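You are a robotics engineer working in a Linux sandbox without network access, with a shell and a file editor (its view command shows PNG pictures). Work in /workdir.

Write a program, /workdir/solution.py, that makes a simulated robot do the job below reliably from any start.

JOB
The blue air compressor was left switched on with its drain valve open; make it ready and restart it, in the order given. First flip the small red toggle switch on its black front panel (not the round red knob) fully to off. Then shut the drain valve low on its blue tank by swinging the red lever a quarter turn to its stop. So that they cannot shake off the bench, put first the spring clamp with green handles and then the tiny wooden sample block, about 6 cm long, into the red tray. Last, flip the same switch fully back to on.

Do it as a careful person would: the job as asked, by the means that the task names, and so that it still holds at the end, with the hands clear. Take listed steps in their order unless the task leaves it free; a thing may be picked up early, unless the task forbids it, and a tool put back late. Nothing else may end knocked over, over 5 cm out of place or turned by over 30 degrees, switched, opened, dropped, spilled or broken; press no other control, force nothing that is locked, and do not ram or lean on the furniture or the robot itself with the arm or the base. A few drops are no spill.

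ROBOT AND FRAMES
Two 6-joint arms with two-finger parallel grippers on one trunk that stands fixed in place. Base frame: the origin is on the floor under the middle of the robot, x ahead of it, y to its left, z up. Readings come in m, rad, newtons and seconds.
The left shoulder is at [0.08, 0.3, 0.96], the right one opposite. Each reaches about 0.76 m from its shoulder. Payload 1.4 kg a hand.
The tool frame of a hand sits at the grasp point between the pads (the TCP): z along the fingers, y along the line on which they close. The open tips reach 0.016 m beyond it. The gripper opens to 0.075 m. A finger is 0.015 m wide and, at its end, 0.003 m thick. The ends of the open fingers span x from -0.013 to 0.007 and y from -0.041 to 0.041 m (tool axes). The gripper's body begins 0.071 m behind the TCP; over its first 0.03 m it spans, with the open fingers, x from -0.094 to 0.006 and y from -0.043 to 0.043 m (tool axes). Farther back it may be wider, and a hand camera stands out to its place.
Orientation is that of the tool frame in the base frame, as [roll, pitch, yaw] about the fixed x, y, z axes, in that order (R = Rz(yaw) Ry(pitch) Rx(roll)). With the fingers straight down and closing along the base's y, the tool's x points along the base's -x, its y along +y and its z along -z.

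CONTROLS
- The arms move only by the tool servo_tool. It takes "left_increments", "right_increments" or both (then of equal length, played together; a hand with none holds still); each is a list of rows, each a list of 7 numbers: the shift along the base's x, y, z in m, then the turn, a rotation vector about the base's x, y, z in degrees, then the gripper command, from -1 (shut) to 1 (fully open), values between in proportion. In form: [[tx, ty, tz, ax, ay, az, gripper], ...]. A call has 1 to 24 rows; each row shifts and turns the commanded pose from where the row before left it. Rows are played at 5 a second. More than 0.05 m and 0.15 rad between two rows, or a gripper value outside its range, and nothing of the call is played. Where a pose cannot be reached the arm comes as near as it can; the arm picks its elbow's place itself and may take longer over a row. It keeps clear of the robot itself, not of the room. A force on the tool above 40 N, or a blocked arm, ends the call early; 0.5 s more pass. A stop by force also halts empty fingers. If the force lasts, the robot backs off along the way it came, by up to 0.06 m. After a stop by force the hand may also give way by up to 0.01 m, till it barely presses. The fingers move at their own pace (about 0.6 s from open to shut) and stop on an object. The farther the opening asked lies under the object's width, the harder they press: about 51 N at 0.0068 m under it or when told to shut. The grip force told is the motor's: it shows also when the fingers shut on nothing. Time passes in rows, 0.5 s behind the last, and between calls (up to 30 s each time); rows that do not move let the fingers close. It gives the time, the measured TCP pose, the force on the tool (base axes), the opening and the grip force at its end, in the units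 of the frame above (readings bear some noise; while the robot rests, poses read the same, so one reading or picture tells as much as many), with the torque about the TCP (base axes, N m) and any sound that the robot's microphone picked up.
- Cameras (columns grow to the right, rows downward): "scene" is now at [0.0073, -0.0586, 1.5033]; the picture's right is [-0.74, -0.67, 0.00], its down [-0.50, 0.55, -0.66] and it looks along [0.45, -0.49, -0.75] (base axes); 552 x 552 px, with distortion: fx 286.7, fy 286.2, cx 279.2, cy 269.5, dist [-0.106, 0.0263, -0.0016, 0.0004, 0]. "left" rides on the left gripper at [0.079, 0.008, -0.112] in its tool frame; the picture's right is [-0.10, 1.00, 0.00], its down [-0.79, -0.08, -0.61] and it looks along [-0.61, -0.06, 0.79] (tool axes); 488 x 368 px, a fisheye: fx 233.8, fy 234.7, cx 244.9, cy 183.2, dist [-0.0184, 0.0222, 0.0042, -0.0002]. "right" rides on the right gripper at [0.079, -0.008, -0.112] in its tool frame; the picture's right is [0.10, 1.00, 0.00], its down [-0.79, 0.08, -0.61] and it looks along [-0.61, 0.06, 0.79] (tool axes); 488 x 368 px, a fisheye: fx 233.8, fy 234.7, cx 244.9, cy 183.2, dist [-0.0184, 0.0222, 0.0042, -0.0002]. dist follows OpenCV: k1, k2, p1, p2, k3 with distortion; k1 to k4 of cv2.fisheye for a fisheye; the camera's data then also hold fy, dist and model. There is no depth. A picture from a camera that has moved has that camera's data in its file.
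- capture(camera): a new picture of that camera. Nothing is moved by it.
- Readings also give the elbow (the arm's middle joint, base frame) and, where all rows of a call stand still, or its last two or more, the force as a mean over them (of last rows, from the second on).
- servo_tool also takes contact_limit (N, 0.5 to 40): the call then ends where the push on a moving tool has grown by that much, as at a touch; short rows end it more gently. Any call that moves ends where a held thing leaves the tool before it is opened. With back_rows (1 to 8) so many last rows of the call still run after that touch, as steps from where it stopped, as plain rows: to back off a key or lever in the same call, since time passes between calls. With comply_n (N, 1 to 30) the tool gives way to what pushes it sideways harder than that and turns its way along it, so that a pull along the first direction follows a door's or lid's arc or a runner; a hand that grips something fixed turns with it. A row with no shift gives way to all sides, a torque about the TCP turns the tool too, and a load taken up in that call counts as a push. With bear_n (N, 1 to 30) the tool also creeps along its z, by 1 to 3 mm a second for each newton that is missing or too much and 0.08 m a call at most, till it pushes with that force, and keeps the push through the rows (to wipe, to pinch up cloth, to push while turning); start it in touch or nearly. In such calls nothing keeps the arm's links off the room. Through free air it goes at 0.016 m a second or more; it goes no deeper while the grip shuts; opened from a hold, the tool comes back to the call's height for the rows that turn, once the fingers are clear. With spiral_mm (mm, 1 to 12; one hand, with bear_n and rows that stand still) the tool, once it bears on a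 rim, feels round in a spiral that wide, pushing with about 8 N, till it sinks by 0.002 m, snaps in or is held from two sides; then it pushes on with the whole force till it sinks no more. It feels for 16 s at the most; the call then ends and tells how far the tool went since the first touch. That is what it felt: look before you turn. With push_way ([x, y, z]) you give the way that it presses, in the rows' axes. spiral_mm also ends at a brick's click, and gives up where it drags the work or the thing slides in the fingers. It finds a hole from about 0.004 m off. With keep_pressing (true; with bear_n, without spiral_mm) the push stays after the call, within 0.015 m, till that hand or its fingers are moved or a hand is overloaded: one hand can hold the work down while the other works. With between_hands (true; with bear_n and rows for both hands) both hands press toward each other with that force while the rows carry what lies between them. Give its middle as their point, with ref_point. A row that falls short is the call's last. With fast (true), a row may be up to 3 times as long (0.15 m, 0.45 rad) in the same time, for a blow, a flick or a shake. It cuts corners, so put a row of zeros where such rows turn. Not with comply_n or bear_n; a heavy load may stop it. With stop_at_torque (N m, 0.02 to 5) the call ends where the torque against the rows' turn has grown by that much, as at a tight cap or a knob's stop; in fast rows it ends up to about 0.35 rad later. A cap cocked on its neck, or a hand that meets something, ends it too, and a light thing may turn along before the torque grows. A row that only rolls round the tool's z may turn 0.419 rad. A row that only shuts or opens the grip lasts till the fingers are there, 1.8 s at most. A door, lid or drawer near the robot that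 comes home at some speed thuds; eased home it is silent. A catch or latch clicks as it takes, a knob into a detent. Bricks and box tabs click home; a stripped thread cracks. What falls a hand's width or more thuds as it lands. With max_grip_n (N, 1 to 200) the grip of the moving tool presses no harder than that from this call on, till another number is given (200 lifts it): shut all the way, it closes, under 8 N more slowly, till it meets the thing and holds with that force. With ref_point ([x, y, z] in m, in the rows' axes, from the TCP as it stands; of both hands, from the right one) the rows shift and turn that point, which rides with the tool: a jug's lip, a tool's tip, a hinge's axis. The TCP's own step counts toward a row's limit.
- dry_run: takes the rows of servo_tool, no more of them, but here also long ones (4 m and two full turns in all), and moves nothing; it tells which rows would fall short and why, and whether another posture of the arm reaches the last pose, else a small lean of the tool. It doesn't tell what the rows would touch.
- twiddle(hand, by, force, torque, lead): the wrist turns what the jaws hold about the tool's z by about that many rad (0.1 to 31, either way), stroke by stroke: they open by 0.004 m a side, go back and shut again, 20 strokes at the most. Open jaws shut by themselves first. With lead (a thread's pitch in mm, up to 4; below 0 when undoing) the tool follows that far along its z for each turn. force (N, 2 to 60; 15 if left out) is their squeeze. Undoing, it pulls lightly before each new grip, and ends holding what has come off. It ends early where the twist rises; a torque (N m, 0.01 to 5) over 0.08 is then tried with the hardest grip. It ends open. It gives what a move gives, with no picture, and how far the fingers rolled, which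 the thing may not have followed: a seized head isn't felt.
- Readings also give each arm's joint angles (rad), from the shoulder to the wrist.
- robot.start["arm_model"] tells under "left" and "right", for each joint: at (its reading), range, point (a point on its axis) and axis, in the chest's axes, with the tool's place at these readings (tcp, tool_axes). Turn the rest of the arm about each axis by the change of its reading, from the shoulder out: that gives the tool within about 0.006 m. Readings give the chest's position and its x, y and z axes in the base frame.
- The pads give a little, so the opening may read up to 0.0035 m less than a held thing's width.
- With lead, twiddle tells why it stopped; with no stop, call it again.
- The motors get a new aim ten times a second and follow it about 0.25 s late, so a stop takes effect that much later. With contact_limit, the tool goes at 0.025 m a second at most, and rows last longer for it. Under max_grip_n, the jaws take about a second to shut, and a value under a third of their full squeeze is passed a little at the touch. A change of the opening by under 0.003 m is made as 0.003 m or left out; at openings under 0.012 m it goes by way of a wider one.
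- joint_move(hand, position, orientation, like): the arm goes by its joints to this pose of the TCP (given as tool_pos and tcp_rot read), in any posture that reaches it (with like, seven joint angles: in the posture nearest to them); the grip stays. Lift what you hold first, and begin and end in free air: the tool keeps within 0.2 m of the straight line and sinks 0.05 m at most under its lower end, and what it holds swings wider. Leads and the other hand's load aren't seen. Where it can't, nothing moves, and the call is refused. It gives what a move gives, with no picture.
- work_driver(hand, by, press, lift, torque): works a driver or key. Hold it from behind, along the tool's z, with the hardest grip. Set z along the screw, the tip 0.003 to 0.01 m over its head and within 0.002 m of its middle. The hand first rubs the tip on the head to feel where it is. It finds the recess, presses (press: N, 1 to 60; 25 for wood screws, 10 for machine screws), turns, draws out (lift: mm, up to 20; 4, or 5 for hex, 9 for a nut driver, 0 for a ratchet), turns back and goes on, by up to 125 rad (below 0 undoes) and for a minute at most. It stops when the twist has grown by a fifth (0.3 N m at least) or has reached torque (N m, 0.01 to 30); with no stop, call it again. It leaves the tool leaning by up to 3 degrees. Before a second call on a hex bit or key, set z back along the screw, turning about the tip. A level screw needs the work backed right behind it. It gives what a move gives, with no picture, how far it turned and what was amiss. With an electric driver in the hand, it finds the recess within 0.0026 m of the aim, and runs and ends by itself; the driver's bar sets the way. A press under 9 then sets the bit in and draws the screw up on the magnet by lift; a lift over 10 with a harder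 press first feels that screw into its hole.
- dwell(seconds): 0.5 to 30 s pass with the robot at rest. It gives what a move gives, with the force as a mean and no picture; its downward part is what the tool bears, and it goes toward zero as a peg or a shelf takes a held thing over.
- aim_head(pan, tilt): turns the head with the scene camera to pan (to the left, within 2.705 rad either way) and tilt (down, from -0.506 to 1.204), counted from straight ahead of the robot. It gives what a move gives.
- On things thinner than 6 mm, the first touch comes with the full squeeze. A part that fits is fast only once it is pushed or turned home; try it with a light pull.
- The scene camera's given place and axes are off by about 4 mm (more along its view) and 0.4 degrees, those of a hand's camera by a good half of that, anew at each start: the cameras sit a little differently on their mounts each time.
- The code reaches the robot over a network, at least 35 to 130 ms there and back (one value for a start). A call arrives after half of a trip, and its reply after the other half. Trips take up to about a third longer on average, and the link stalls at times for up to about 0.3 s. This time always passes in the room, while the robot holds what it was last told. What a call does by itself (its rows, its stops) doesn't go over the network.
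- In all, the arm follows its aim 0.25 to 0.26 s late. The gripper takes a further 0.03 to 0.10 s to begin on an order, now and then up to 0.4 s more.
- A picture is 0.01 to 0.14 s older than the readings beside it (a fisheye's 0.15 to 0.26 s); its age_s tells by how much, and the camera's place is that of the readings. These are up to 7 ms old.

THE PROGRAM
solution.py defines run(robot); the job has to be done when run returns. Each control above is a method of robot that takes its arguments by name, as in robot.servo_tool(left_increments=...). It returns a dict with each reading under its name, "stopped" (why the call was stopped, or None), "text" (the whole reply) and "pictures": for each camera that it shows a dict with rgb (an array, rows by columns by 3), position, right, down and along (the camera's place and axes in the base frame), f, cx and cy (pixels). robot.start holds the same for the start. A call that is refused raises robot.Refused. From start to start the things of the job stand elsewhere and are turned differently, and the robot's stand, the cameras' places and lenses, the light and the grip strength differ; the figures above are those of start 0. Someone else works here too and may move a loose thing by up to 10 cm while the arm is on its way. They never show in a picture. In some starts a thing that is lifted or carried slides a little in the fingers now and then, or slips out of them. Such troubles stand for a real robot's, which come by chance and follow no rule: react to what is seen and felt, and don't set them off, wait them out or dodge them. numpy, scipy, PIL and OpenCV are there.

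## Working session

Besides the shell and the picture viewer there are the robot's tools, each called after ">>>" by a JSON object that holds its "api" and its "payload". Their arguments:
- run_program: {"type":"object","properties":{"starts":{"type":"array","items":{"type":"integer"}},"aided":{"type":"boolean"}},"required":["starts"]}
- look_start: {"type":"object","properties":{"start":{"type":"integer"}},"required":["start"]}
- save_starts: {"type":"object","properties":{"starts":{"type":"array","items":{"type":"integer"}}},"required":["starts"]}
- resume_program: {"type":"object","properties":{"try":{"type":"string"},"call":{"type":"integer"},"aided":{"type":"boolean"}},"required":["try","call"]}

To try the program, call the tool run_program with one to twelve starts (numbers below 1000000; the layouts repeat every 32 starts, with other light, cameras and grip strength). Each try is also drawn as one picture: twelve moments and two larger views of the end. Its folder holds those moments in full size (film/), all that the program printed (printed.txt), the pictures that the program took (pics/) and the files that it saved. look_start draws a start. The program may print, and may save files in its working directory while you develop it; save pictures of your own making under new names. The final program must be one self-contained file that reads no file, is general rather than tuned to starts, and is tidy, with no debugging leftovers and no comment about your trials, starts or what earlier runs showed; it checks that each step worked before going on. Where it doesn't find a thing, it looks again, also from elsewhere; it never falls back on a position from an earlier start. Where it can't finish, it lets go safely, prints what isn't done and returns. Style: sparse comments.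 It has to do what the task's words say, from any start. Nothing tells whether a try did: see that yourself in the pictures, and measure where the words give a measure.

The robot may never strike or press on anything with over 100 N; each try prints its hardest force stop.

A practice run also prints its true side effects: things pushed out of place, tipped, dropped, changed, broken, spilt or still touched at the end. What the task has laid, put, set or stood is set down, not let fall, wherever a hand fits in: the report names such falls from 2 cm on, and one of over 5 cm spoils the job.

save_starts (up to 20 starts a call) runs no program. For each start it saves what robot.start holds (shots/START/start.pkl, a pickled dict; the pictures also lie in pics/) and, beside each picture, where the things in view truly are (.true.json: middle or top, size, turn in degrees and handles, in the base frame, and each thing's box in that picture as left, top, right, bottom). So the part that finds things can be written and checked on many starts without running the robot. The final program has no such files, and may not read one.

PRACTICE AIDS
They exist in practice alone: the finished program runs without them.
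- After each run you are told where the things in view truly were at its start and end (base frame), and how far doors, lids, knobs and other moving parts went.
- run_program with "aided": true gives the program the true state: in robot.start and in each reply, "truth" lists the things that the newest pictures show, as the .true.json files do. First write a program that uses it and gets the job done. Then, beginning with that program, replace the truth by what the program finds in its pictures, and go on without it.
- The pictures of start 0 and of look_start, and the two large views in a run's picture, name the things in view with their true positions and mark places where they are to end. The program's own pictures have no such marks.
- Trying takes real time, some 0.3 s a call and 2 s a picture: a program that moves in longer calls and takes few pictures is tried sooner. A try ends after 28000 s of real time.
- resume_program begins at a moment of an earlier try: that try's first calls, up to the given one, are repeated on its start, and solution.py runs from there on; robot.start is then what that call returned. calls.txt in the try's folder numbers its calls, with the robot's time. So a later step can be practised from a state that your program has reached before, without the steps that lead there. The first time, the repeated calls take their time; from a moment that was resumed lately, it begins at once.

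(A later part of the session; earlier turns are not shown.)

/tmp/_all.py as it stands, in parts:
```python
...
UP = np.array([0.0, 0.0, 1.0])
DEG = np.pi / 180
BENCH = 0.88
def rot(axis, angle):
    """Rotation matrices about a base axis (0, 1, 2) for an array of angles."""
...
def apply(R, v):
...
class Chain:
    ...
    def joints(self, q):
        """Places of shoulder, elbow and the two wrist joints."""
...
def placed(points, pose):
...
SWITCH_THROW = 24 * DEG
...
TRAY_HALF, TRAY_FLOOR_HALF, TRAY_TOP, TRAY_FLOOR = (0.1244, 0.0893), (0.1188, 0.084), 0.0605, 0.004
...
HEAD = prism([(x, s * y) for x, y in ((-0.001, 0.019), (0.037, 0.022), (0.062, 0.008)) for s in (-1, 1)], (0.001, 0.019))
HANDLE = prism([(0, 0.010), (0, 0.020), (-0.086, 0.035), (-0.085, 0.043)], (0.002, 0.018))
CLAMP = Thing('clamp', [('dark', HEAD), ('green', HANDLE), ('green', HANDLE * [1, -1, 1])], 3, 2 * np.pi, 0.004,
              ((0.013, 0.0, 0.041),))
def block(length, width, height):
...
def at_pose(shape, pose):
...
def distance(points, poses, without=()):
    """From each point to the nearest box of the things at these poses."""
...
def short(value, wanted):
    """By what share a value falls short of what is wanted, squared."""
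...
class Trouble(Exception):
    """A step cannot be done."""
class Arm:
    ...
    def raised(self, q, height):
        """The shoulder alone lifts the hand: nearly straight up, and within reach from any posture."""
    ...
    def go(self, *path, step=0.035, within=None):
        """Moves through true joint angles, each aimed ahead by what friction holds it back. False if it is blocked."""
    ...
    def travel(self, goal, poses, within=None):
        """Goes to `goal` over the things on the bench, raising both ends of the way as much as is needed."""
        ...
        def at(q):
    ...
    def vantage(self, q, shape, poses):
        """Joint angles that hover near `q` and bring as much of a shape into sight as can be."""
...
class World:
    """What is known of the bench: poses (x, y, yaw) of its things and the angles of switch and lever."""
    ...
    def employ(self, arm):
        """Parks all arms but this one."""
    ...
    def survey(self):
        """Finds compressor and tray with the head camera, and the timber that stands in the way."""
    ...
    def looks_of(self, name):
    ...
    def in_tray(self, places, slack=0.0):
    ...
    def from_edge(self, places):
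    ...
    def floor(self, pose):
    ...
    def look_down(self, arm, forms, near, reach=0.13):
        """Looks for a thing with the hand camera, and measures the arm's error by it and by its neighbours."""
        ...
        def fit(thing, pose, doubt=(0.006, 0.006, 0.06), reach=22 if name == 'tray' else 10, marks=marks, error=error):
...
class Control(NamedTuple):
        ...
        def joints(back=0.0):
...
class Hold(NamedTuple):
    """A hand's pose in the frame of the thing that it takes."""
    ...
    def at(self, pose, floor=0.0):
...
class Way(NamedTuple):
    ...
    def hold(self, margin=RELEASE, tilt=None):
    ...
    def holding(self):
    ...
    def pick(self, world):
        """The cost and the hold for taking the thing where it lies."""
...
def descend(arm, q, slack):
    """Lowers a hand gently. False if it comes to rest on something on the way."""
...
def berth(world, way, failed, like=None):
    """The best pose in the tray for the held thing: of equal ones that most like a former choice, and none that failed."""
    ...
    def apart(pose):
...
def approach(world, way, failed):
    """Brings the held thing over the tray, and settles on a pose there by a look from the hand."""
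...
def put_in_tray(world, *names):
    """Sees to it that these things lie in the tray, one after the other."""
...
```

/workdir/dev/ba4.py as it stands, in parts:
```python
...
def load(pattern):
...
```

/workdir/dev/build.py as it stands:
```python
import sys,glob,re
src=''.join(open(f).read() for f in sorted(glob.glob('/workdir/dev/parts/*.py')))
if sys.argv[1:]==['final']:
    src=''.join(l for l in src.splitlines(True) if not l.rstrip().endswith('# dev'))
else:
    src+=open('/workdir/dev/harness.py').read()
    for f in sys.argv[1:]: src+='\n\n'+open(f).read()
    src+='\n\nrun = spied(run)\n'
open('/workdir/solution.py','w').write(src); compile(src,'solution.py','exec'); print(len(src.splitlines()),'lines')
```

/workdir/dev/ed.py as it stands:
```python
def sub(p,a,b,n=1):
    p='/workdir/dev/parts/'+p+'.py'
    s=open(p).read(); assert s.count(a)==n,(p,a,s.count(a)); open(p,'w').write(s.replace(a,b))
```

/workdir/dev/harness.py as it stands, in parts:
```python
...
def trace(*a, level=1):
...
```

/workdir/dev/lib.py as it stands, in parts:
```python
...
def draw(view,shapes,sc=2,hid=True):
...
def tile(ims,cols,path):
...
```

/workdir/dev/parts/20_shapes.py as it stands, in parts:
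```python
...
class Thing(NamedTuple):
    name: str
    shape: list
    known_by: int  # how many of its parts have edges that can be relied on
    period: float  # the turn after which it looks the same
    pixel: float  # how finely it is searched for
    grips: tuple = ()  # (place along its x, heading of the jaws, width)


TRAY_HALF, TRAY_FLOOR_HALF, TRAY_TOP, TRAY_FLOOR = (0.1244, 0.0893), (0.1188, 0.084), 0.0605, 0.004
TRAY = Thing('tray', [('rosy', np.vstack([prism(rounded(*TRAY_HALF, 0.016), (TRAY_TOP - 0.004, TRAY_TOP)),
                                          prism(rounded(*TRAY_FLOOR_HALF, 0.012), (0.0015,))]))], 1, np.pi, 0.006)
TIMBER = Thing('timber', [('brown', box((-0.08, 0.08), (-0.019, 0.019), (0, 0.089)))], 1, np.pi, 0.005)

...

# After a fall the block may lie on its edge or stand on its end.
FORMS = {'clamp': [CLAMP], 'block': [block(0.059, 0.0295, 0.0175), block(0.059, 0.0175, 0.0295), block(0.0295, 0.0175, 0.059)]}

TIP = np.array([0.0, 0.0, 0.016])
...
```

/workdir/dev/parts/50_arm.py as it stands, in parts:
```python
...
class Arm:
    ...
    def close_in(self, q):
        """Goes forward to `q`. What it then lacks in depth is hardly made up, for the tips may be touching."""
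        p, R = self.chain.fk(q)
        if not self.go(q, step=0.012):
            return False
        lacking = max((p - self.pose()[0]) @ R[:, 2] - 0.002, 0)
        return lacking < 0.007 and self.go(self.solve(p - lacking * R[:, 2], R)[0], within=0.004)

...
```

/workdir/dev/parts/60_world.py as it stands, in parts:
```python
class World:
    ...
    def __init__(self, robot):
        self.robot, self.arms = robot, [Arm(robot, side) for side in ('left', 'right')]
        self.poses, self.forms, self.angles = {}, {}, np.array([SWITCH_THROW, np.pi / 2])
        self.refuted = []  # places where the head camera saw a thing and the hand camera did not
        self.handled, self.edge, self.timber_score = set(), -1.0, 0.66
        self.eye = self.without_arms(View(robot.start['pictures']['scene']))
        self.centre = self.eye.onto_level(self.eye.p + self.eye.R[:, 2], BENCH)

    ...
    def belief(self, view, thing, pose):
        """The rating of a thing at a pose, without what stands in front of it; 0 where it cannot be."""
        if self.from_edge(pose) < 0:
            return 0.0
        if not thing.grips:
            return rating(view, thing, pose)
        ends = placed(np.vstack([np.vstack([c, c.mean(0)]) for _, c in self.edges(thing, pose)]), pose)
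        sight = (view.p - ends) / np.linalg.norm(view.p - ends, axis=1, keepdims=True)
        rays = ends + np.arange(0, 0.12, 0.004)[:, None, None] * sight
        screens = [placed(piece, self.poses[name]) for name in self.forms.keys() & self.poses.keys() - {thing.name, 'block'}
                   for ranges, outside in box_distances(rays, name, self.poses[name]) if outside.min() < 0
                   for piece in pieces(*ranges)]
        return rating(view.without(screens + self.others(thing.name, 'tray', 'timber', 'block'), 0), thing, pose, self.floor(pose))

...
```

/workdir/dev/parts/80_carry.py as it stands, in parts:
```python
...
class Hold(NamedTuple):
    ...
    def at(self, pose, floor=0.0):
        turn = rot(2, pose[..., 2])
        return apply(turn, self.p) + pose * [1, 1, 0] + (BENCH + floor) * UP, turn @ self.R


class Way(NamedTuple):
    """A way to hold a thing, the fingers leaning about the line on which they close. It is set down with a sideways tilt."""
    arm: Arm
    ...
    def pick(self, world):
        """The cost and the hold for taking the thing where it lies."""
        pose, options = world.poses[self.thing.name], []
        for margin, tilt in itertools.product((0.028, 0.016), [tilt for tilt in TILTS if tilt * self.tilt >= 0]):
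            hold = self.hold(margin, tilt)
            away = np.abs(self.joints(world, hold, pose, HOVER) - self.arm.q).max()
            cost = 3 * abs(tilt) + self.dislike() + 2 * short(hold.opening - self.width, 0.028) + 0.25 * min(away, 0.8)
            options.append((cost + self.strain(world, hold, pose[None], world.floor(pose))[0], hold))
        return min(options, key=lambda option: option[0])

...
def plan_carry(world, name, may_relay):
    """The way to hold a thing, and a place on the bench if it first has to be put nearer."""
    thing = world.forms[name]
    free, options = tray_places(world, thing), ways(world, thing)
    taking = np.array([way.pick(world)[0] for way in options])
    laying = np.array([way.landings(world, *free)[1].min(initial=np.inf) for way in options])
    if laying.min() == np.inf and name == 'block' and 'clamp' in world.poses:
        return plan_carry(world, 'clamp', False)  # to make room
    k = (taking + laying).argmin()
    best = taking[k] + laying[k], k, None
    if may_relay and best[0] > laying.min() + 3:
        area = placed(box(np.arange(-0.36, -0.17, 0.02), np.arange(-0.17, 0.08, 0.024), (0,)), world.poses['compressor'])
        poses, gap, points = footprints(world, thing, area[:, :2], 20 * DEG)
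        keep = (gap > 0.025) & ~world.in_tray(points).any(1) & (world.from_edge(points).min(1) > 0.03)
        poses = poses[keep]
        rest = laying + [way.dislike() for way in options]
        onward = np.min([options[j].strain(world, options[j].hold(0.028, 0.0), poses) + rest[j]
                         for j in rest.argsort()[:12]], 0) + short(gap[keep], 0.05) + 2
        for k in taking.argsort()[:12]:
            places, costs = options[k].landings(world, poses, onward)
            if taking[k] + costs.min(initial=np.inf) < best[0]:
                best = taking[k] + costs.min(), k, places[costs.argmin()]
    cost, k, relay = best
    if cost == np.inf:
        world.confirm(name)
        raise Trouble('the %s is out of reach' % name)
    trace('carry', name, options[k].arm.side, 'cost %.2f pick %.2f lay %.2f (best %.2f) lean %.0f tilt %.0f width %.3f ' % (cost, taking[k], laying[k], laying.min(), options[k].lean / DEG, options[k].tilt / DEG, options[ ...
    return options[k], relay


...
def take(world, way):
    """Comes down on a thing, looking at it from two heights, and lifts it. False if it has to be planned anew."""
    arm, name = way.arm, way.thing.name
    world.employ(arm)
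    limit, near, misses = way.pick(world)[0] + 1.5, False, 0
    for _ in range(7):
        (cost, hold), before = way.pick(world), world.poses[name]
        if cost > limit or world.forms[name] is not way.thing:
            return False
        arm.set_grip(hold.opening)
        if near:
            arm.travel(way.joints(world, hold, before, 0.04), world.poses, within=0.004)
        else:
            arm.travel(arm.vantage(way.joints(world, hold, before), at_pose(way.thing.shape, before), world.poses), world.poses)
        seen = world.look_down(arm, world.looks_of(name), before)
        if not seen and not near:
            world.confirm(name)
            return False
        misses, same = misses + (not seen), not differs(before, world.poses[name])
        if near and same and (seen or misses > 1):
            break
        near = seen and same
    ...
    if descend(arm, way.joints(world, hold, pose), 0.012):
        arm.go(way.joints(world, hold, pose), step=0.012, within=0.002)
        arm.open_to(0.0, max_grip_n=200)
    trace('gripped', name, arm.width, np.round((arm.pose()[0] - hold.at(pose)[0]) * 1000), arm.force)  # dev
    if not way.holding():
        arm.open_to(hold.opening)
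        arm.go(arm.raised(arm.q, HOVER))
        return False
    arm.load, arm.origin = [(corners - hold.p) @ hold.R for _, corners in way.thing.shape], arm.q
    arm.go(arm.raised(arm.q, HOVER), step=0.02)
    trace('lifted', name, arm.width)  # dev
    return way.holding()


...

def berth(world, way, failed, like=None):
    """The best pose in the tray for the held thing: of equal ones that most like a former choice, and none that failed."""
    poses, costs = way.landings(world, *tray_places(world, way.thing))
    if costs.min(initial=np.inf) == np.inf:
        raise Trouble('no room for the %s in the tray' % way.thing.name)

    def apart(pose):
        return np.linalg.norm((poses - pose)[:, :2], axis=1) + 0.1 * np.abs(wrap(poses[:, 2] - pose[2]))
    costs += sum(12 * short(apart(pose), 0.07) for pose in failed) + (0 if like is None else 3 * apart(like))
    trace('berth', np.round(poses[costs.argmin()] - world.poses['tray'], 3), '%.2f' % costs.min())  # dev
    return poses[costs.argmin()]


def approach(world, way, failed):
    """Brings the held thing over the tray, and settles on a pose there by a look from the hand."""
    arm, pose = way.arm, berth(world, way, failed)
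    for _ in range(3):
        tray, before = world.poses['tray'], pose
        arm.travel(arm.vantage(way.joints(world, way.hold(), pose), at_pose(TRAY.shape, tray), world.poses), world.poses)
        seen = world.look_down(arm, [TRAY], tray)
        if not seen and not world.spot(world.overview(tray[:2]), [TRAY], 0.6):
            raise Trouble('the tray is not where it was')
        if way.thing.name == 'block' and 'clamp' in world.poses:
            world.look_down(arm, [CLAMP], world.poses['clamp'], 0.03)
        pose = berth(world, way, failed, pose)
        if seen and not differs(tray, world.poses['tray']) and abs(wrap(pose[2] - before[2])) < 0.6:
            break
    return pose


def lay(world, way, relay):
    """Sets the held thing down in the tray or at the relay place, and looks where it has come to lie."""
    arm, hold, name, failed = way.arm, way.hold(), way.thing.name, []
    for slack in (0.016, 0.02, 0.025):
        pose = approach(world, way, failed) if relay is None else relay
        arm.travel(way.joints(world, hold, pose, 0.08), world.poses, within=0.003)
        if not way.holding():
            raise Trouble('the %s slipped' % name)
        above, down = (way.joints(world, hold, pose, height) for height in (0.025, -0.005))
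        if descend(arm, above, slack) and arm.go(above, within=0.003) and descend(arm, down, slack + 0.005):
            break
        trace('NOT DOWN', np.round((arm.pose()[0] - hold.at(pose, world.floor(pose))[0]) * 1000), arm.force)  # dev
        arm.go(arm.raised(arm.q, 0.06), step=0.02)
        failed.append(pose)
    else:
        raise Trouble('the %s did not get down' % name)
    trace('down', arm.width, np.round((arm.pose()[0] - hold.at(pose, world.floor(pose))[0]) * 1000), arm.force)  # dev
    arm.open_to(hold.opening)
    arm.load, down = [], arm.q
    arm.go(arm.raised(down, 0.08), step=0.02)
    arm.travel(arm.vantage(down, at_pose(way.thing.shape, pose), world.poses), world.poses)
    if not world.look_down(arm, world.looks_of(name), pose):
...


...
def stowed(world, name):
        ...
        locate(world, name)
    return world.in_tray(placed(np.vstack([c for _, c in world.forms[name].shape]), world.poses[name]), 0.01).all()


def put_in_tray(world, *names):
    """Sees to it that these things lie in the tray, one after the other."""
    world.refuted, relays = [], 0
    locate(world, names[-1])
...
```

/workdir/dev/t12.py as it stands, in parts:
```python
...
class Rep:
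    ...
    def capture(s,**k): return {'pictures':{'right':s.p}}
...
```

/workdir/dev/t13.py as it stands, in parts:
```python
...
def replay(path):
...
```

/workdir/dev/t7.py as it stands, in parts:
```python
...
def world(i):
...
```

View /tmp/a.png

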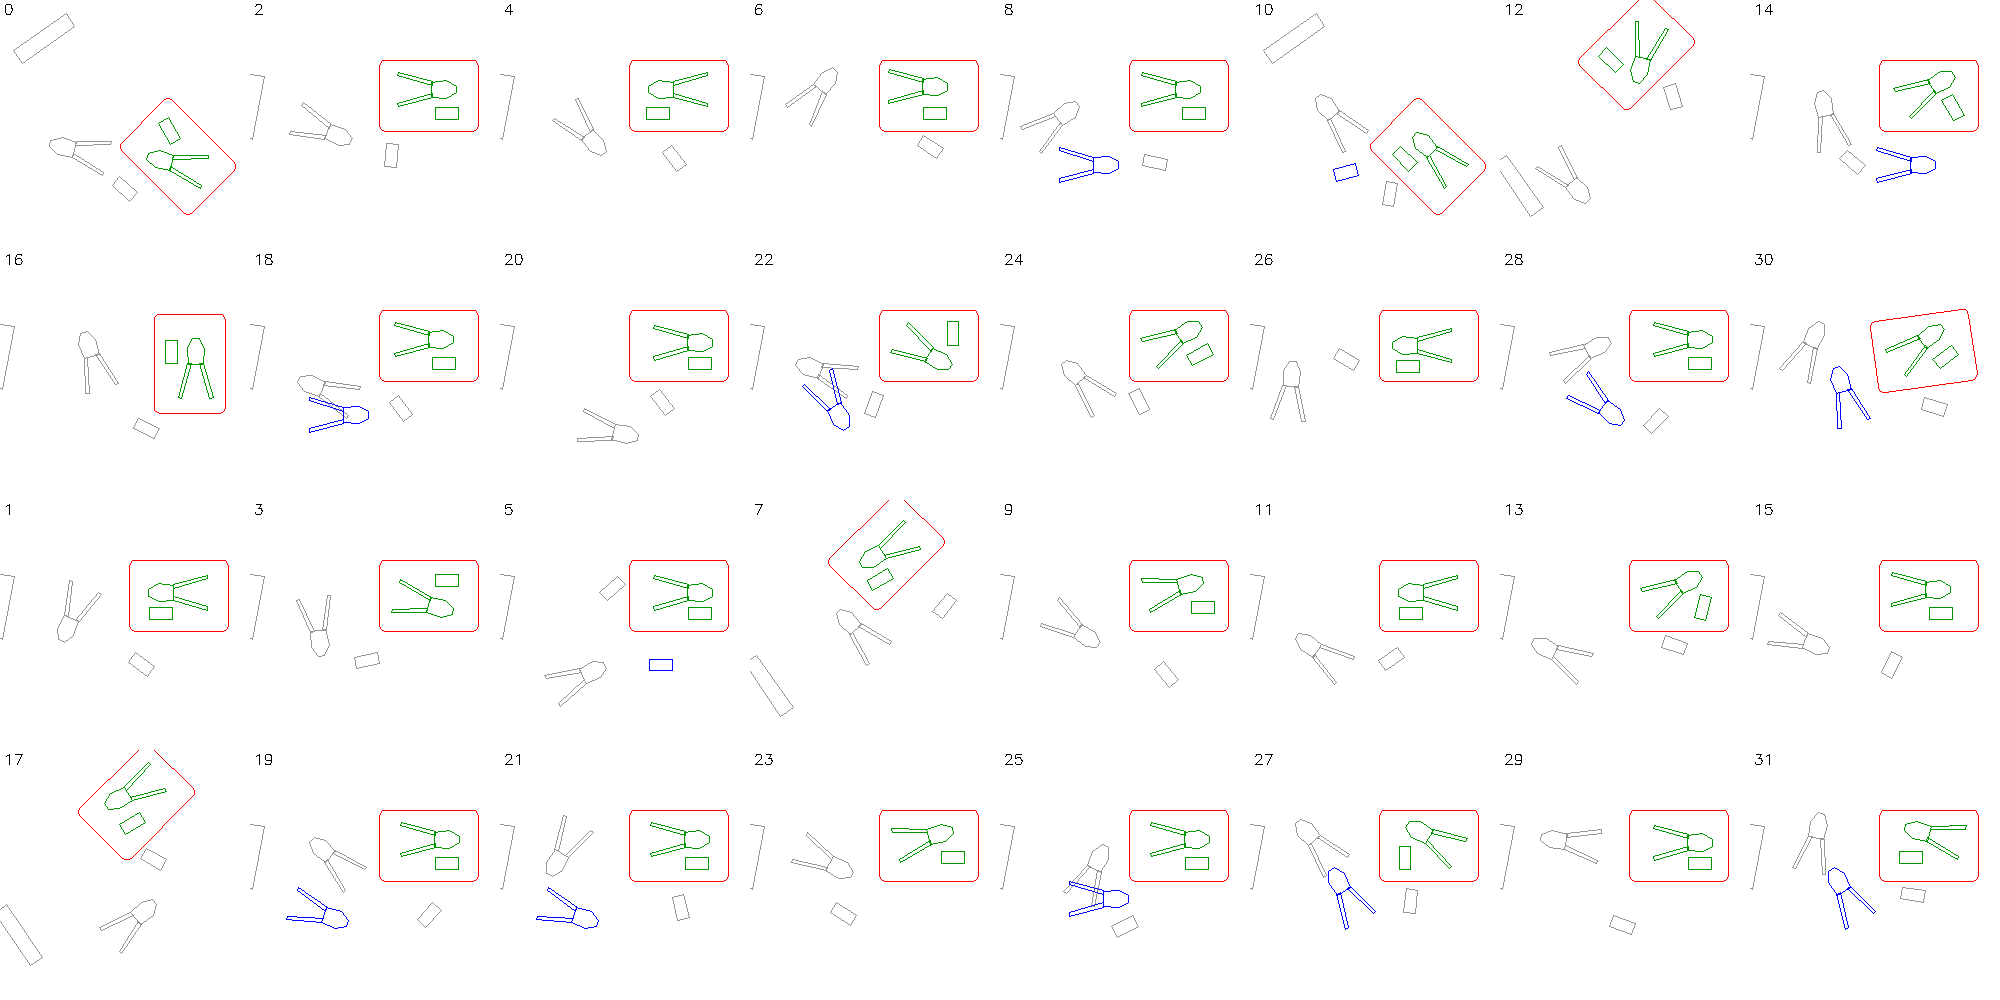

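```bash
cd /workdir/dev && grep -n "is CLAMP\|CLAMP\b" parts/*.py | cut -c1-150; python - <<'E'
import pickle,glob,numpy as np,re
# force change during close_in moves
rows=[]
for r in sorted(glob.glob('/workdir/runs/01[56]_*')):
    L=pickle.load(open(r+'/log.pkl','rb'))
    for l in open(r+'/trace.txt'):
        if '] pinched' in l:
            n=int(l[1:4]); k=n-2
            while L[k-1][0]=='servo_tool' and len(list(L[k][1].values())[0])<5: k-=1
            side=list(L[k][1])[0].split('_')[0]
            j=k-1
            while side+'_ft_force' not in L[j][2]: j-=1
            rows.append((np.linalg.norm(np.array(L[k][2][side+'_ft_force'])-L[j][2][side+'_ft_force']),np.linalg.norm(L[k][2][side+'_ft_force']),len(list(L[k][1].values())[0])))
rows=np.array(rows); print(len(rows)); print(np.round(np.sort(rows[:,0]),0)); print(np.round(np.sort(rows[:,1]),0))
E
```

```text
parts/20_shapes.py:73:CLAMP = Thing('clamp', [('dark', HEAD), ('green', HANDLE), ('green', HANDLE * [1, -1, 1])], 3, 2 * np.pi, 0.004,
parts/20_shapes.py:84:FORMS = {'clamp': [CLAMP], 'block': [block(0.059, 0.0295, 0.0175), block(0.059, 0.0175, 0.0295), block(0.0295, 0.0175, 0.059)]}
parts/60_world.py:90:        if thing is CLAMP and 'block' in self.poses and distance(np.r_[self.poses['block'][:2], BENCH], {'clamp': pose}) <= 0:
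parts/60_world.py:184:            best = max(best, fit(CLAMP, near, reach=45), key=lambda entry: entry[0])
parts/80_carry.py:91:    options = itertools.product(world.arms, thing.grips, (0, np.pi), range(-48, 49, 8), TILTS if thing is CLAMP else TILTS[:1])
parts/80_carry.py:114:    if thing is CLAMP:  # it has to leave room for the block
parts/80_carry.py:231:            world.look_down(arm, [CLAMP], world.poses['clamp'], 0.03)
69
[ 1.  1.  1.  1.  1.  1.  1.  2.  2.  2.  2.  2.  3.  3.  3.  3.  3.  4.
  4.  4.  4.  5.  5.  5.  5.  5.  5.  5.  5.  5.  5.  6.  6.  6.  6.  7.
  7.  7.  8.  8.  8.  9.  9.  9. 10. 10. 11. 12. 12. 13. 13. 13. 13. 13.
 14. 14. 14. 15. 15. 16. 16. 17. 17. 19. 19. 20. 21. 22. 27.]
[ 1.  2.  2.  2.  2.  2.  2.  2.  2.  2.  2.  3.  3.  3.  3.  3.  3.  4.
  4.  4.  4.  4.  4.  4.  5.  5.  5.  5.  5.  6.  6.  6.  7.  7.  7.  7.
  7.  7.  7.  7.  8.  8.  8.  8.  8.  8.  8.  8.  8.  8.  8.  9.  9.  9.
  9. 10. 10. 10. 11. 11. 11. 11. 12. 13. 14. 14. 14. 15. 17.]
```

```bash
cd /workdir/dev && python - <<'E'
from ed import sub
sub('50_arm','''        if not self.go(q, step=0.012):
            return False
        lacking''','''        if not self.go(q, step=0.008):
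            return False
        lacking''')
sub('20_shapes','''    grips: tuple = ()  # (place along its x, heading of the jaws, width)
''','''    grips: tuple = ()  # (place along its x, heading of the jaws, width)
    slope: float = 0.0  # by which it is tipped about its y when it leans on the tray's rim

    def tipped(self, points):
        turn = rot(1, self.slope)
        return points @ turn.T - (self.slope != 0) * (np.vstack([HEAD, HANDLE]) @ turn[2]).min() * UP
''')
sub('20_shapes','''# After a fall the block may lie on its edge or stand on its end.
FORMS = {'clamp': [CLAMP], 'block': [block(0.059, 0.0295, 0.0175), block(0.059, 0.0175, 0.0295), block(0.0295, 0.0175, 0.059)]}
''','''def leaning(slope):
    clamp = CLAMP._replace(slope=slope)
    return clamp._replace(shape=[(channel, clamp.tipped(corners)) for channel, corners in CLAMP.shape])


# After a fall the clamp may lean on the tray, and the block may lie on its edge or stand on its end.
FORMS = {'clamp': [CLAMP, leaning(25 * DEG), leaning(-25 * DEG)],
         'block': [block(0.059, 0.0295, 0.0175), block(0.059, 0.0175, 0.0295), block(0.0295, 0.0175, 0.059)]}
''')
sub('60_world','''        if thing is CLAMP and 'block' in self.poses''','''        if thing.name == 'clamp' and 'block' in self.poses''')
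sub('60_world','''        sight = (view.p - ends)''','''        if thing.slope and distance(ends[ends[:, 2] > BENCH + TRAY_TOP - 0.01], {'tray': self.poses['tray']}).min() > 0.035:
            return 0.0
        sight = (view.p - ends)''')
sub('60_world','''fit(CLAMP, near, reach=45)''','''fit(best[1], near, reach=45)''')
sub('80_carry','''            world.look_down(arm, [CLAMP], world.poses['clamp'], 0.03)''','''            world.look_down(arm, [world.forms['clamp']], world.poses['clamp'], 0.03)''')
sub('80_carry','''        return apply(turn, self.p) + pose * [1, 1, 0] + (BENCH + floor) * UP, turn @ self.R
''','''        return apply(turn, self.p) + pose * [1, 1, 0] + (BENCH + floor) * UP, turn @ self.R

    def on(self, form):
        return Hold(form.tipped(self.p), rot(1, form.slope) @ self.R, self.opening)
''')
sub('80_carry','''            hold = self.hold(margin, tilt)
            away''','''            hold = self.hold(margin, tilt).on(world.forms[self.thing.name])
            away''')
sub('80_carry','''    thing = world.forms[name]
    free, options''','''    thing = CLAMP if name == 'clamp' else world.forms[name]
    free, options''')
sub('80_carry','''    limit, near, misses = way.pick(world)[0] + 1.5, False, 0
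''','''    limit, form, near, misses = way.pick(world)[0] + 1.5, world.forms[name], False, 0
''')
sub('80_carry','world.forms[name] is not way.thing:','world.forms[name] is not form:')
sub('80_carry','arm.vantage(way.joints(world, hold, before), at_pose(way.thing.shape, before), world.poses)','arm.vantage(way.joints(world, hold, before), at_pose(form.shape, before), world.poses)')
sub('80_carry','''for _, corners in way.thing.shape], arm.q''','''for _, corners in form.shape], arm.q''')
sub('80_carry','''    return world.in_tray(placed(np.vstack([c for _, c in world.forms[name].shape]), world.poses[name]), 0.01).all()
''','''    form = world.forms[name]
    return not form.slope and world.in_tray(placed(np.vstack([c for _, c in form.shape]), world.poses[name]), 0.01).all()
''')
sub('80_carry','''        keep = (gap > 0.025) & ~world.in_tray(points).any(1) & (world.from_edge(points).min(1) > 0.03)
''','''        gap = np.minimum(gap, world.from_edge(points).min(1) - 0.01)
        keep = (gap > 0.025) & ~world.in_tray(points).any(1)
''')
# failed berths
sub('80_carry','''def berth(world, way, failed, like=None):''','''def berth(world, way, like=None):''')
sub('80_carry','''    costs += sum(12 * short(apart(pose), 0.07) for pose in failed) + (0 if like is None else 3 * apart(like))
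''','''    costs += sum(5 * short(apart(pose), 0.05) for pose in world.failed) + (0 if like is None else 3 * apart(like))
''')
sub('80_carry','def approach(world, way, failed):','def approach(world, way):')
sub('80_carry','berth(world, way, failed)','berth(world, way)')
sub('80_carry','berth(world, way, failed, pose)','berth(world, way, pose)')
sub('80_carry','''    arm, hold, name, failed = way.arm, way.hold(), way.thing.name, []
    for slack in (0.016, 0.02, 0.025):
        pose = approach(world, way, failed) if relay is None else relay
        arm.travel(way.joints(world, hold, pose, 0.08), world.poses, within=0.003)
        if not way.holding():
            raise Trouble('the %s slipped' % name)
        above, down = (way.joints(world, hold, pose, height) for height in (0.025, -0.005))
        if descend(arm, above, slack) and arm.go(above, within=0.003) and descend(arm, down, slack + 0.005):
            break
        trace('NOT DOWN', np.round((arm.pose()[0] - hold.at(pose, world.floor(pose))[0]) * 1000), arm.force)  # dev
        arm.go(arm.raised(arm.q, 0.06), step=0.02)
        failed.append(pose)
    else:
        raise Trouble('the %s did not get down' % name)
''','''    arm, hold, name = way.arm, way.hold(), way.thing.name
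    pose = approach(world, way) if relay is None else relay
    arm.travel(way.joints(world, hold, pose, 0.08), world.poses, within=0.003)
    if not way.holding():
        raise Trouble('the %s slipped' % name)
    above, down = (way.joints(world, hold, pose, height) for height in (0.025, -0.005))
    slack = min(0.018 + 0.004 * len(world.failed), 0.03)
    if not (descend(arm, above, slack) and arm.go(above, within=0.003) and descend(arm, down, slack + 0.005)):
        trace('NOT DOWN', np.round((arm.pose()[0] - hold.at(pose, world.floor(pose))[0]) * 1000), arm.force)  # dev
        arm.go(arm.raised(arm.q, 0.06), step=0.02)
        world.failed.append(pose)
        raise Trouble('the %s did not get down' % name)
''')
sub('60_world','''        self.refuted = []  # places where the head camera saw a thing and the hand camera did not
''','''        self.refuted = []  # places where the head camera saw a thing and the hand camera did not
        self.failed = []  # poses at which a thing could not be set down
''')
sub('80_carry','world.refuted, relays = [], 0','world.refuted, world.failed, relays = [], [], 0')
E
cat > t43.py <<'E'
from t13 import *
ims=[]
for f in ('165','168','194'):
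    w,a,s=replay(f'/workdir/runs/016_start11/look_{f}.pkl'); w.edge=-0.43; w.handled.add('clamp'); w.mind_timber=lambda v:0
    lib.snap=lambda v,sh,t: ims.append(draw(v,sh,1))
    ok=w.look_down(a,w.looks_of('clamp'),s['near'],0.17); print(ok,w.forms.get('clamp',CLAMP).slope)
tile(ims,3,'/tmp/a.png')
E
python t43.py
```

```text
look clamp left 0.86 marks 6 [-44. -48.  62. -71. -46. -40.] dp [-12. -14.  13.] change [-25.   6.  -1.] off -3 0 3
True 0.4363323129985824
look clamp left 0.88 marks 6 [-33. -34.  54. -69. -44. -20.] dp [ -9. -11.  12.] change [-28.   5.  -4.] off -7 -1 1
True 0.4363323129985824
look clamp left 0.85 marks 6 [ -31.  -78.  110. -102.  -26.  -33.] dp [ -6. -11.   9.] change [-15.   1.  -3.] off -3 -3 0
True 0.4363323129985824
```

View /tmp/a.png

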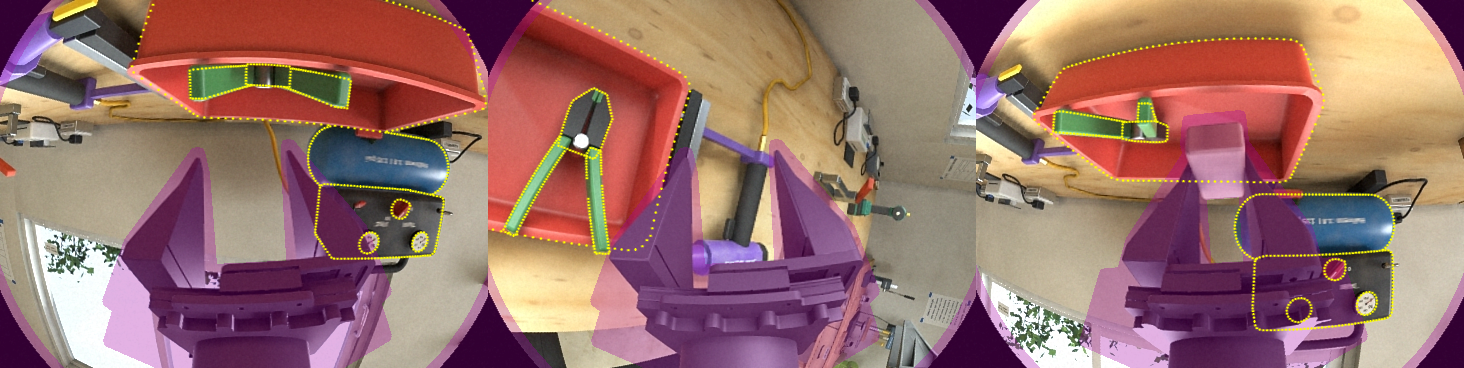

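```bash
cd /workdir/dev && python - <<'E'
from ed import sub
sub('20_shapes','''    slope: float = 0.0  # by which it is tipped about its y when it leans on the tray's rim

    def tipped(self, points):
        turn = rot(1, self.slope)
        return points @ turn.T - (self.slope != 0) * (np.vstack([HEAD, HANDLE]) @ turn[2]).min() * UP
''','''    slope: float = 0.0  # by which it is tipped about its y when it leans on the tray's rim
    rise: float = 0.0  # by which that raises its frame
''')
sub('20_shapes','''    clamp = CLAMP._replace(slope=slope)
    return clamp._replace(shape=[(channel, clamp.tipped(corners)) for channel, corners in CLAMP.shape])
''','''    turn = rot(1, slope)
    rise = -(np.vstack([HEAD, HANDLE]) @ turn[2]).min()
    return CLAMP._replace(shape=[(channel, corners @ turn.T + rise * UP) for channel, corners in CLAMP.shape], slope=slope, rise=rise)
''')
sub('80_carry','''        return Hold(form.tipped(self.p), rot(1, form.slope) @ self.R, self.opening)
''','''        turn = rot(1, form.slope)
        return Hold(turn @ self.p + form.rise * UP, turn @ self.R, self.opening)
''')
E
cat > t44.py <<'E'
from t13 import *
lib.VERB=0; n=0
for f in sorted(glob.glob('/workdir/runs/01[456]*/look_*.pkl'))[int(sys.argv[1])::2]:
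    s=pickle.load(open(f,'rb'))
    if s['name']!='clamp': continue
    w,a,s=replay(f); w.edge=-0.43; w.handled.add('clamp'); w.mind_timber=lambda v:0; msg=[]; lib.trace=lambda *x,**k: msg.append(x); n+=1
    ok=w.look_down(a,w.looks_of('clamp'),s['near'])
    if ok and w.forms['clamp'].slope: print(f,msg[-1][3],w.forms['clamp'].slope)
print(n)
E
export OMP_NUM_THREADS=1; python t44.py 0 & python t44.py 1; wait
cat > /tmp/exp.py <<'E'
def run(robot):
    world = World(robot)
    world.angles = np.array([SWITCH_THROW, 0.0]); world.handled = {'clamp', 'block'}
    world.centre = np.array([0.48, 0.19])
    world.survey()
    print(world.forms.get('clamp', CLAMP).slope)
    put_in_tray(world, 'clamp')
    world.employ(None)
E
python build.py /tmp/exp.py
```

```text
/workdir/runs/016_start11/look_165.pkl 0.86 0.4363323129985824
69
/workdir/runs/016_start11/look_168.pkl 0.88 0.4363323129985824
/workdir/runs/016_start11/look_194.pkl 0.85 0.4363323129985824
72
1639 lines
```

>>> {"api": "resume_program", "payload": {"try": "016_start11", "call": 227, "aided": true}}

```text
start 11: the program crashed; ended at 373 s after 0 calls; force stops 0; side effects: none; picture: runs/018_start11/film.png
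truly, at the start (base frame, m): compressor switch middle [0.731, 0.13, 1.064], turned to 24.0 degrees (shut -24.0, open 24.0); tank drain valve middle [0.737, 0.16, 0.951], turned to 90.0 degrees (shut 0.0, open 90.0); spring clamp middle [0.395, 0.287, 0.89], turned 54.0 degrees; reject tray middle [0.558, 0.005, 0.91], turned 90.0 degrees; oak sample middle [0.4, 0.099, 0.889], turned 125.0 degrees; spring clamp handle middle [0.432, 0.271, 0.89], turned to -0.0 degrees (shut 0.0, open 38.0); nailer trigger middle [0.494, -0.265, 0.906], slid to -0.0 (shut 0.0, open 0.006); brad nailer middle [0.537, -0.245, 0.906], turned 90.0 degrees; nailer safety nose middle [0.44, -0.142, 0.906], slid to -0.0 (shut 0.0, open 0.006); newel block middle [0.53, 0.45, 0.924], turned -10.0 degrees; nailer magazine middle [0.56, -0.151, 0.904], slid to 0.0 (shut 0.0, open 0.11); niche back middle [0.43, -0.6, 0.886], turned -93.0 degrees; nailer magazine catch middle [0.625, -0.136, 0.906], turned to -0.0 degrees (shut 0.0, open 14.0); pulls drawer middle [0.564, -0.073, 0.761], slid to 0.0 (shut 0.0, open 0.328); hinges drawer middle [0.564, 0.543, 0.761], slid to 0.0 (shut 0.0, open 0.328)
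truly, at the end (base frame, m): compressor switch middle [0.731, 0.13, 1.064], turned to 24.0 degrees (shut -24.0, open 24.0); tank drain valve middle [0.738, 0.14, 0.931], turned to -0.0 degrees (shut 0.0, open 90.0); spring clamp middle [0.542, -0.013, 0.923], turned -5.0 degrees; reject tray middle [0.561, 0.003, 0.91], turned 90.0 degrees; oak sample middle [0.532, 0.062, 0.893], turned 164.0 degrees; vise jaw middle [0.32, 0.75, 0.955], slid to 0.0493 (shut 0.0, open 0.1); vise screw middle [0.251, 0.718, 0.888], turned to 3547.5 degrees (shut 0.0, open 7200.0); niche back middle [0.43, -0.6, 0.886], turned -93.0 degrees; brad nailer middle [0.537, -0.245, 0.906], turned 90.0 degrees; nailer trigger middle [0.494, -0.265, 0.906], slid to -0.0 (shut 0.0, open 0.006); staple gun lever middle [0.631, -0.654, 1.004], turned to -0.0 degrees (shut 0.0, open 24.0); newel block middle [0.53, 0.45, 0.924], turned -10.0 degrees; nailer safety nose middle [0.44, -0.142, 0.906], slid to -0.0 (shut 0.0, open 0.006); staple gun middle [0.63, -0.658, 0.927], turned -100.0 degrees
truly, parts that move: compressor switch turns from -24 (shut) to 24 (open) degrees: 24 at the start, -24 to 24 on the way, 24 at the end; tank drain valve turns from 0 (shut) to 90 (open) degrees: 90 at the start, -0 to 90 on the way, -0 at the end; spring clamp handle turns from 0 (shut) to 38 (open) degrees: -0 at the start, -0 to -0 on the way, -0 at the end; nailer trigger slides from 0 (shut) to 6 (open) mm: -0 at the start, -0 to -0 on the way, -0 at the end; nailer safety nose slides from 0 (shut) to 6 (open) mm: -0 at the start, -0 to -0 on the way, -0 at the end; nailer magazine slides from 0 (shut) to 110 (open) mm: 0 at the start, 0 to 0 on the way, 0 at the end; nailer magazine catch turns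 from 0 (shut) to 14 (open) degrees: -0 at the start, -0 to -0 on the way, -0 at the end; pulls drawer slides from 0 (shut) to 328 (open) mm: 0 at the start, 0 to 0 on the way, 0 at the end
Traceback (most recent call last):
  File "solution.py", line 1609, in go
    run(Spy(robot))
    ~~~^^^^^^^^^^^^
  File "solution.py", line 1630, in run
    world = World(robot)
  File "solution.py", line 813, in __init__
    self.robot, self.arms = robot, [Arm(robot, side) for side in ('left', 'right')]
                                    ~~~^^^^^^^^^^^^^
  File "solution.py", line 598, in __init__
    view, (p, R) = View(robot.start['pictures'][side]), self.pose()
                        ~~~~~~~~~~~~~~~~~~~~~~~^^^^^^
KeyError: 'left'
```

```bash
cd /workdir/dev && cat > exp_relay.py <<'E'
def run(robot):
    start = dict(robot.start)
    start.setdefault('arm_model', pickle.load(open('/workdir/shots/11/start.pkl', 'rb'))['arm_model']) if 'arm_model' not in start else None
    start['pictures'] = {c: robot.capture(camera=c)['pictures'][c] for c in ('left', 'right', 'scene')}
    robot.start = start
    world = World(robot)
    world.angles = np.array([SWITCH_THROW, 0.0]); world.handled = {'clamp', 'block'}
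    world.centre = np.array([0.48, 0.19])
    world.survey()
    print(world.forms.get('clamp', CLAMP).slope)
    put_in_tray(world, 'clamp')
    world.employ(None)
E
python build.py exp_relay.py
```

```text
1643 lines
```

>>> {"api": "resume_program", "payload": {"try": "016_start11", "call": 227, "aided": true}}

```text
start 11: the program crashed; ended at 492 s after 49 calls; force stops 0; side effects: none; picture: runs/019_start11/film.png
truly, at the start (base frame, m): compressor switch middle [0.731, 0.13, 1.064], turned to 24.0 degrees (shut -24.0, open 24.0); tank drain valve middle [0.737, 0.16, 0.951], turned to 90.0 degrees (shut 0.0, open 90.0); spring clamp middle [0.395, 0.287, 0.89], turned 54.0 degrees; reject tray middle [0.558, 0.005, 0.91], turned 90.0 degrees; oak sample middle [0.4, 0.099, 0.889], turned 125.0 degrees; spring clamp handle middle [0.432, 0.271, 0.89], turned to -0.0 degrees (shut 0.0, open 38.0); nailer trigger middle [0.494, -0.265, 0.906], slid to -0.0 (shut 0.0, open 0.006); brad nailer middle [0.537, -0.245, 0.906], turned 90.0 degrees; nailer safety nose middle [0.44, -0.142, 0.906], slid to -0.0 (shut 0.0, open 0.006); newel block middle [0.53, 0.45, 0.924], turned -10.0 degrees; nailer magazine middle [0.56, -0.151, 0.904], slid to 0.0 (shut 0.0, open 0.11); niche back middle [0.43, -0.6, 0.886], turned -93.0 degrees; nailer magazine catch middle [0.625, -0.136, 0.906], turned to -0.0 degrees (shut 0.0, open 14.0); pulls drawer middle [0.564, -0.073, 0.761], slid to 0.0 (shut 0.0, open 0.328); hinges drawer middle [0.564, 0.543, 0.761], slid to 0.0 (shut 0.0, open 0.328)
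truly, at the end (base frame, m): compressor switch middle [0.731, 0.13, 1.064], turned to 23.9 degrees (shut -24.0, open 24.0); tank drain valve middle [0.738, 0.14, 0.931], turned to -0.0 degrees (shut 0.0, open 90.0); spring clamp middle [0.542, -0.013, 0.923], turned -5.0 degrees; reject tray middle [0.561, 0.003, 0.91], turned 90.0 degrees; oak sample middle [0.532, 0.062, 0.893], turned 164.0 degrees; spring clamp handle middle [0.547, -0.054, 0.921], turned to -0.0 degrees (shut 0.0, open 38.0); nailer magazine catch middle [0.625, -0.136, 0.906], turned to -0.0 degrees (shut 0.0, open 14.0); nailer magazine middle [0.56, -0.151, 0.904], slid to 0.0 (shut 0.0, open 0.11); air regulator knob middle [0.735, 0.22, 1.058], turned to 45.0 degrees (shut -90.0, open 90.0); nailer safety nose middle [0.44, -0.142, 0.906], slid to -0.0 (shut 0.0, open 0.006); vise jaw middle [0.32, 0.75, 0.955], slid to 0.0493 (shut 0.0, open 0.1); vise screw middle [0.251, 0.718, 0.888], turned to 3547.5 degrees (shut 0.0, open 7200.0); pulls drawer middle [0.564, -0.073, 0.761], slid to 0.0 (shut 0.0, open 0.328); safety valve ring middle [0.725, 0.32, 1.058], slid to -0.0 (shut 0.0, open 0.008); air compressor middle [0.827, 0.22, 1.057], turned -90.0 degrees; nailer trigger middle [0.494, -0.265, 0.906], slid to -0.0 (shut 0.0, open 0.006)
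truly, parts that move: compressor switch turns from -24 (shut) to 24 (open) degrees: 24 at the start, 23.9 to 24 on the way, 23.9 at the end; tank drain valve turns from 0 (shut) to 90 (open) degrees: 90 at the start, -0 to 90 on the way, -0 at the end; spring clamp handle turns from 0 (shut) to 38 (open) degrees: -0 at the start, -0 to -0 on the way, -0 at the end; nailer trigger slides from 0 (shut) to 6 (open) mm: -0 at the start, -0 to -0 on the way, -0 at the end; nailer safety nose slides from 0 (shut) to 6 (open) mm: -0 at the start, -0 to -0 on the way, -0 at the end; nailer magazine slides from 0 (shut) to 110 (open) mm: 0 at the start, 0 to 0 on the way, 0 at the end; nailer magazine catch turns from 0 (shut) to 14 (open) degrees: -0 at the start, -0 to -0 on the way, -0 at the end; pulls drawer slides from 0 (shut) to 328 (open) mm: 0 at the start, 0 to 0 on the way, 0 at the end
0.0
Trying again: the clamp is out of reach
Trying again: the clamp is out of reach
Trying again: the clamp is out of reach
Trying again: the clamp is out of reach
Trying again: the clamp is out of reach
Trying again: the clamp is out of reach
Trying again: the clamp is out of reach
Trying again: the clamp is out of reach
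Trying again: the clamp is out of reach
Trying again: the clamp is out of reach
Traceback (most recent call last):
  File "solution.py", line 1609, in go
    run(Spy(robot))
    ~~~^^^^^^^^^^^^
  File "solution.py", line 1639, in run
    put_in_tray(world, 'clamp')
    ~~~~~~~~~~~^^^^^^^^^^^^^^^^
  File "solution.py", line 1507, in put_in_tray
    raise Trouble('the %s did not get into the tray' % names[-1])
<run_path>.Trouble: the clamp did not get into the tray
```

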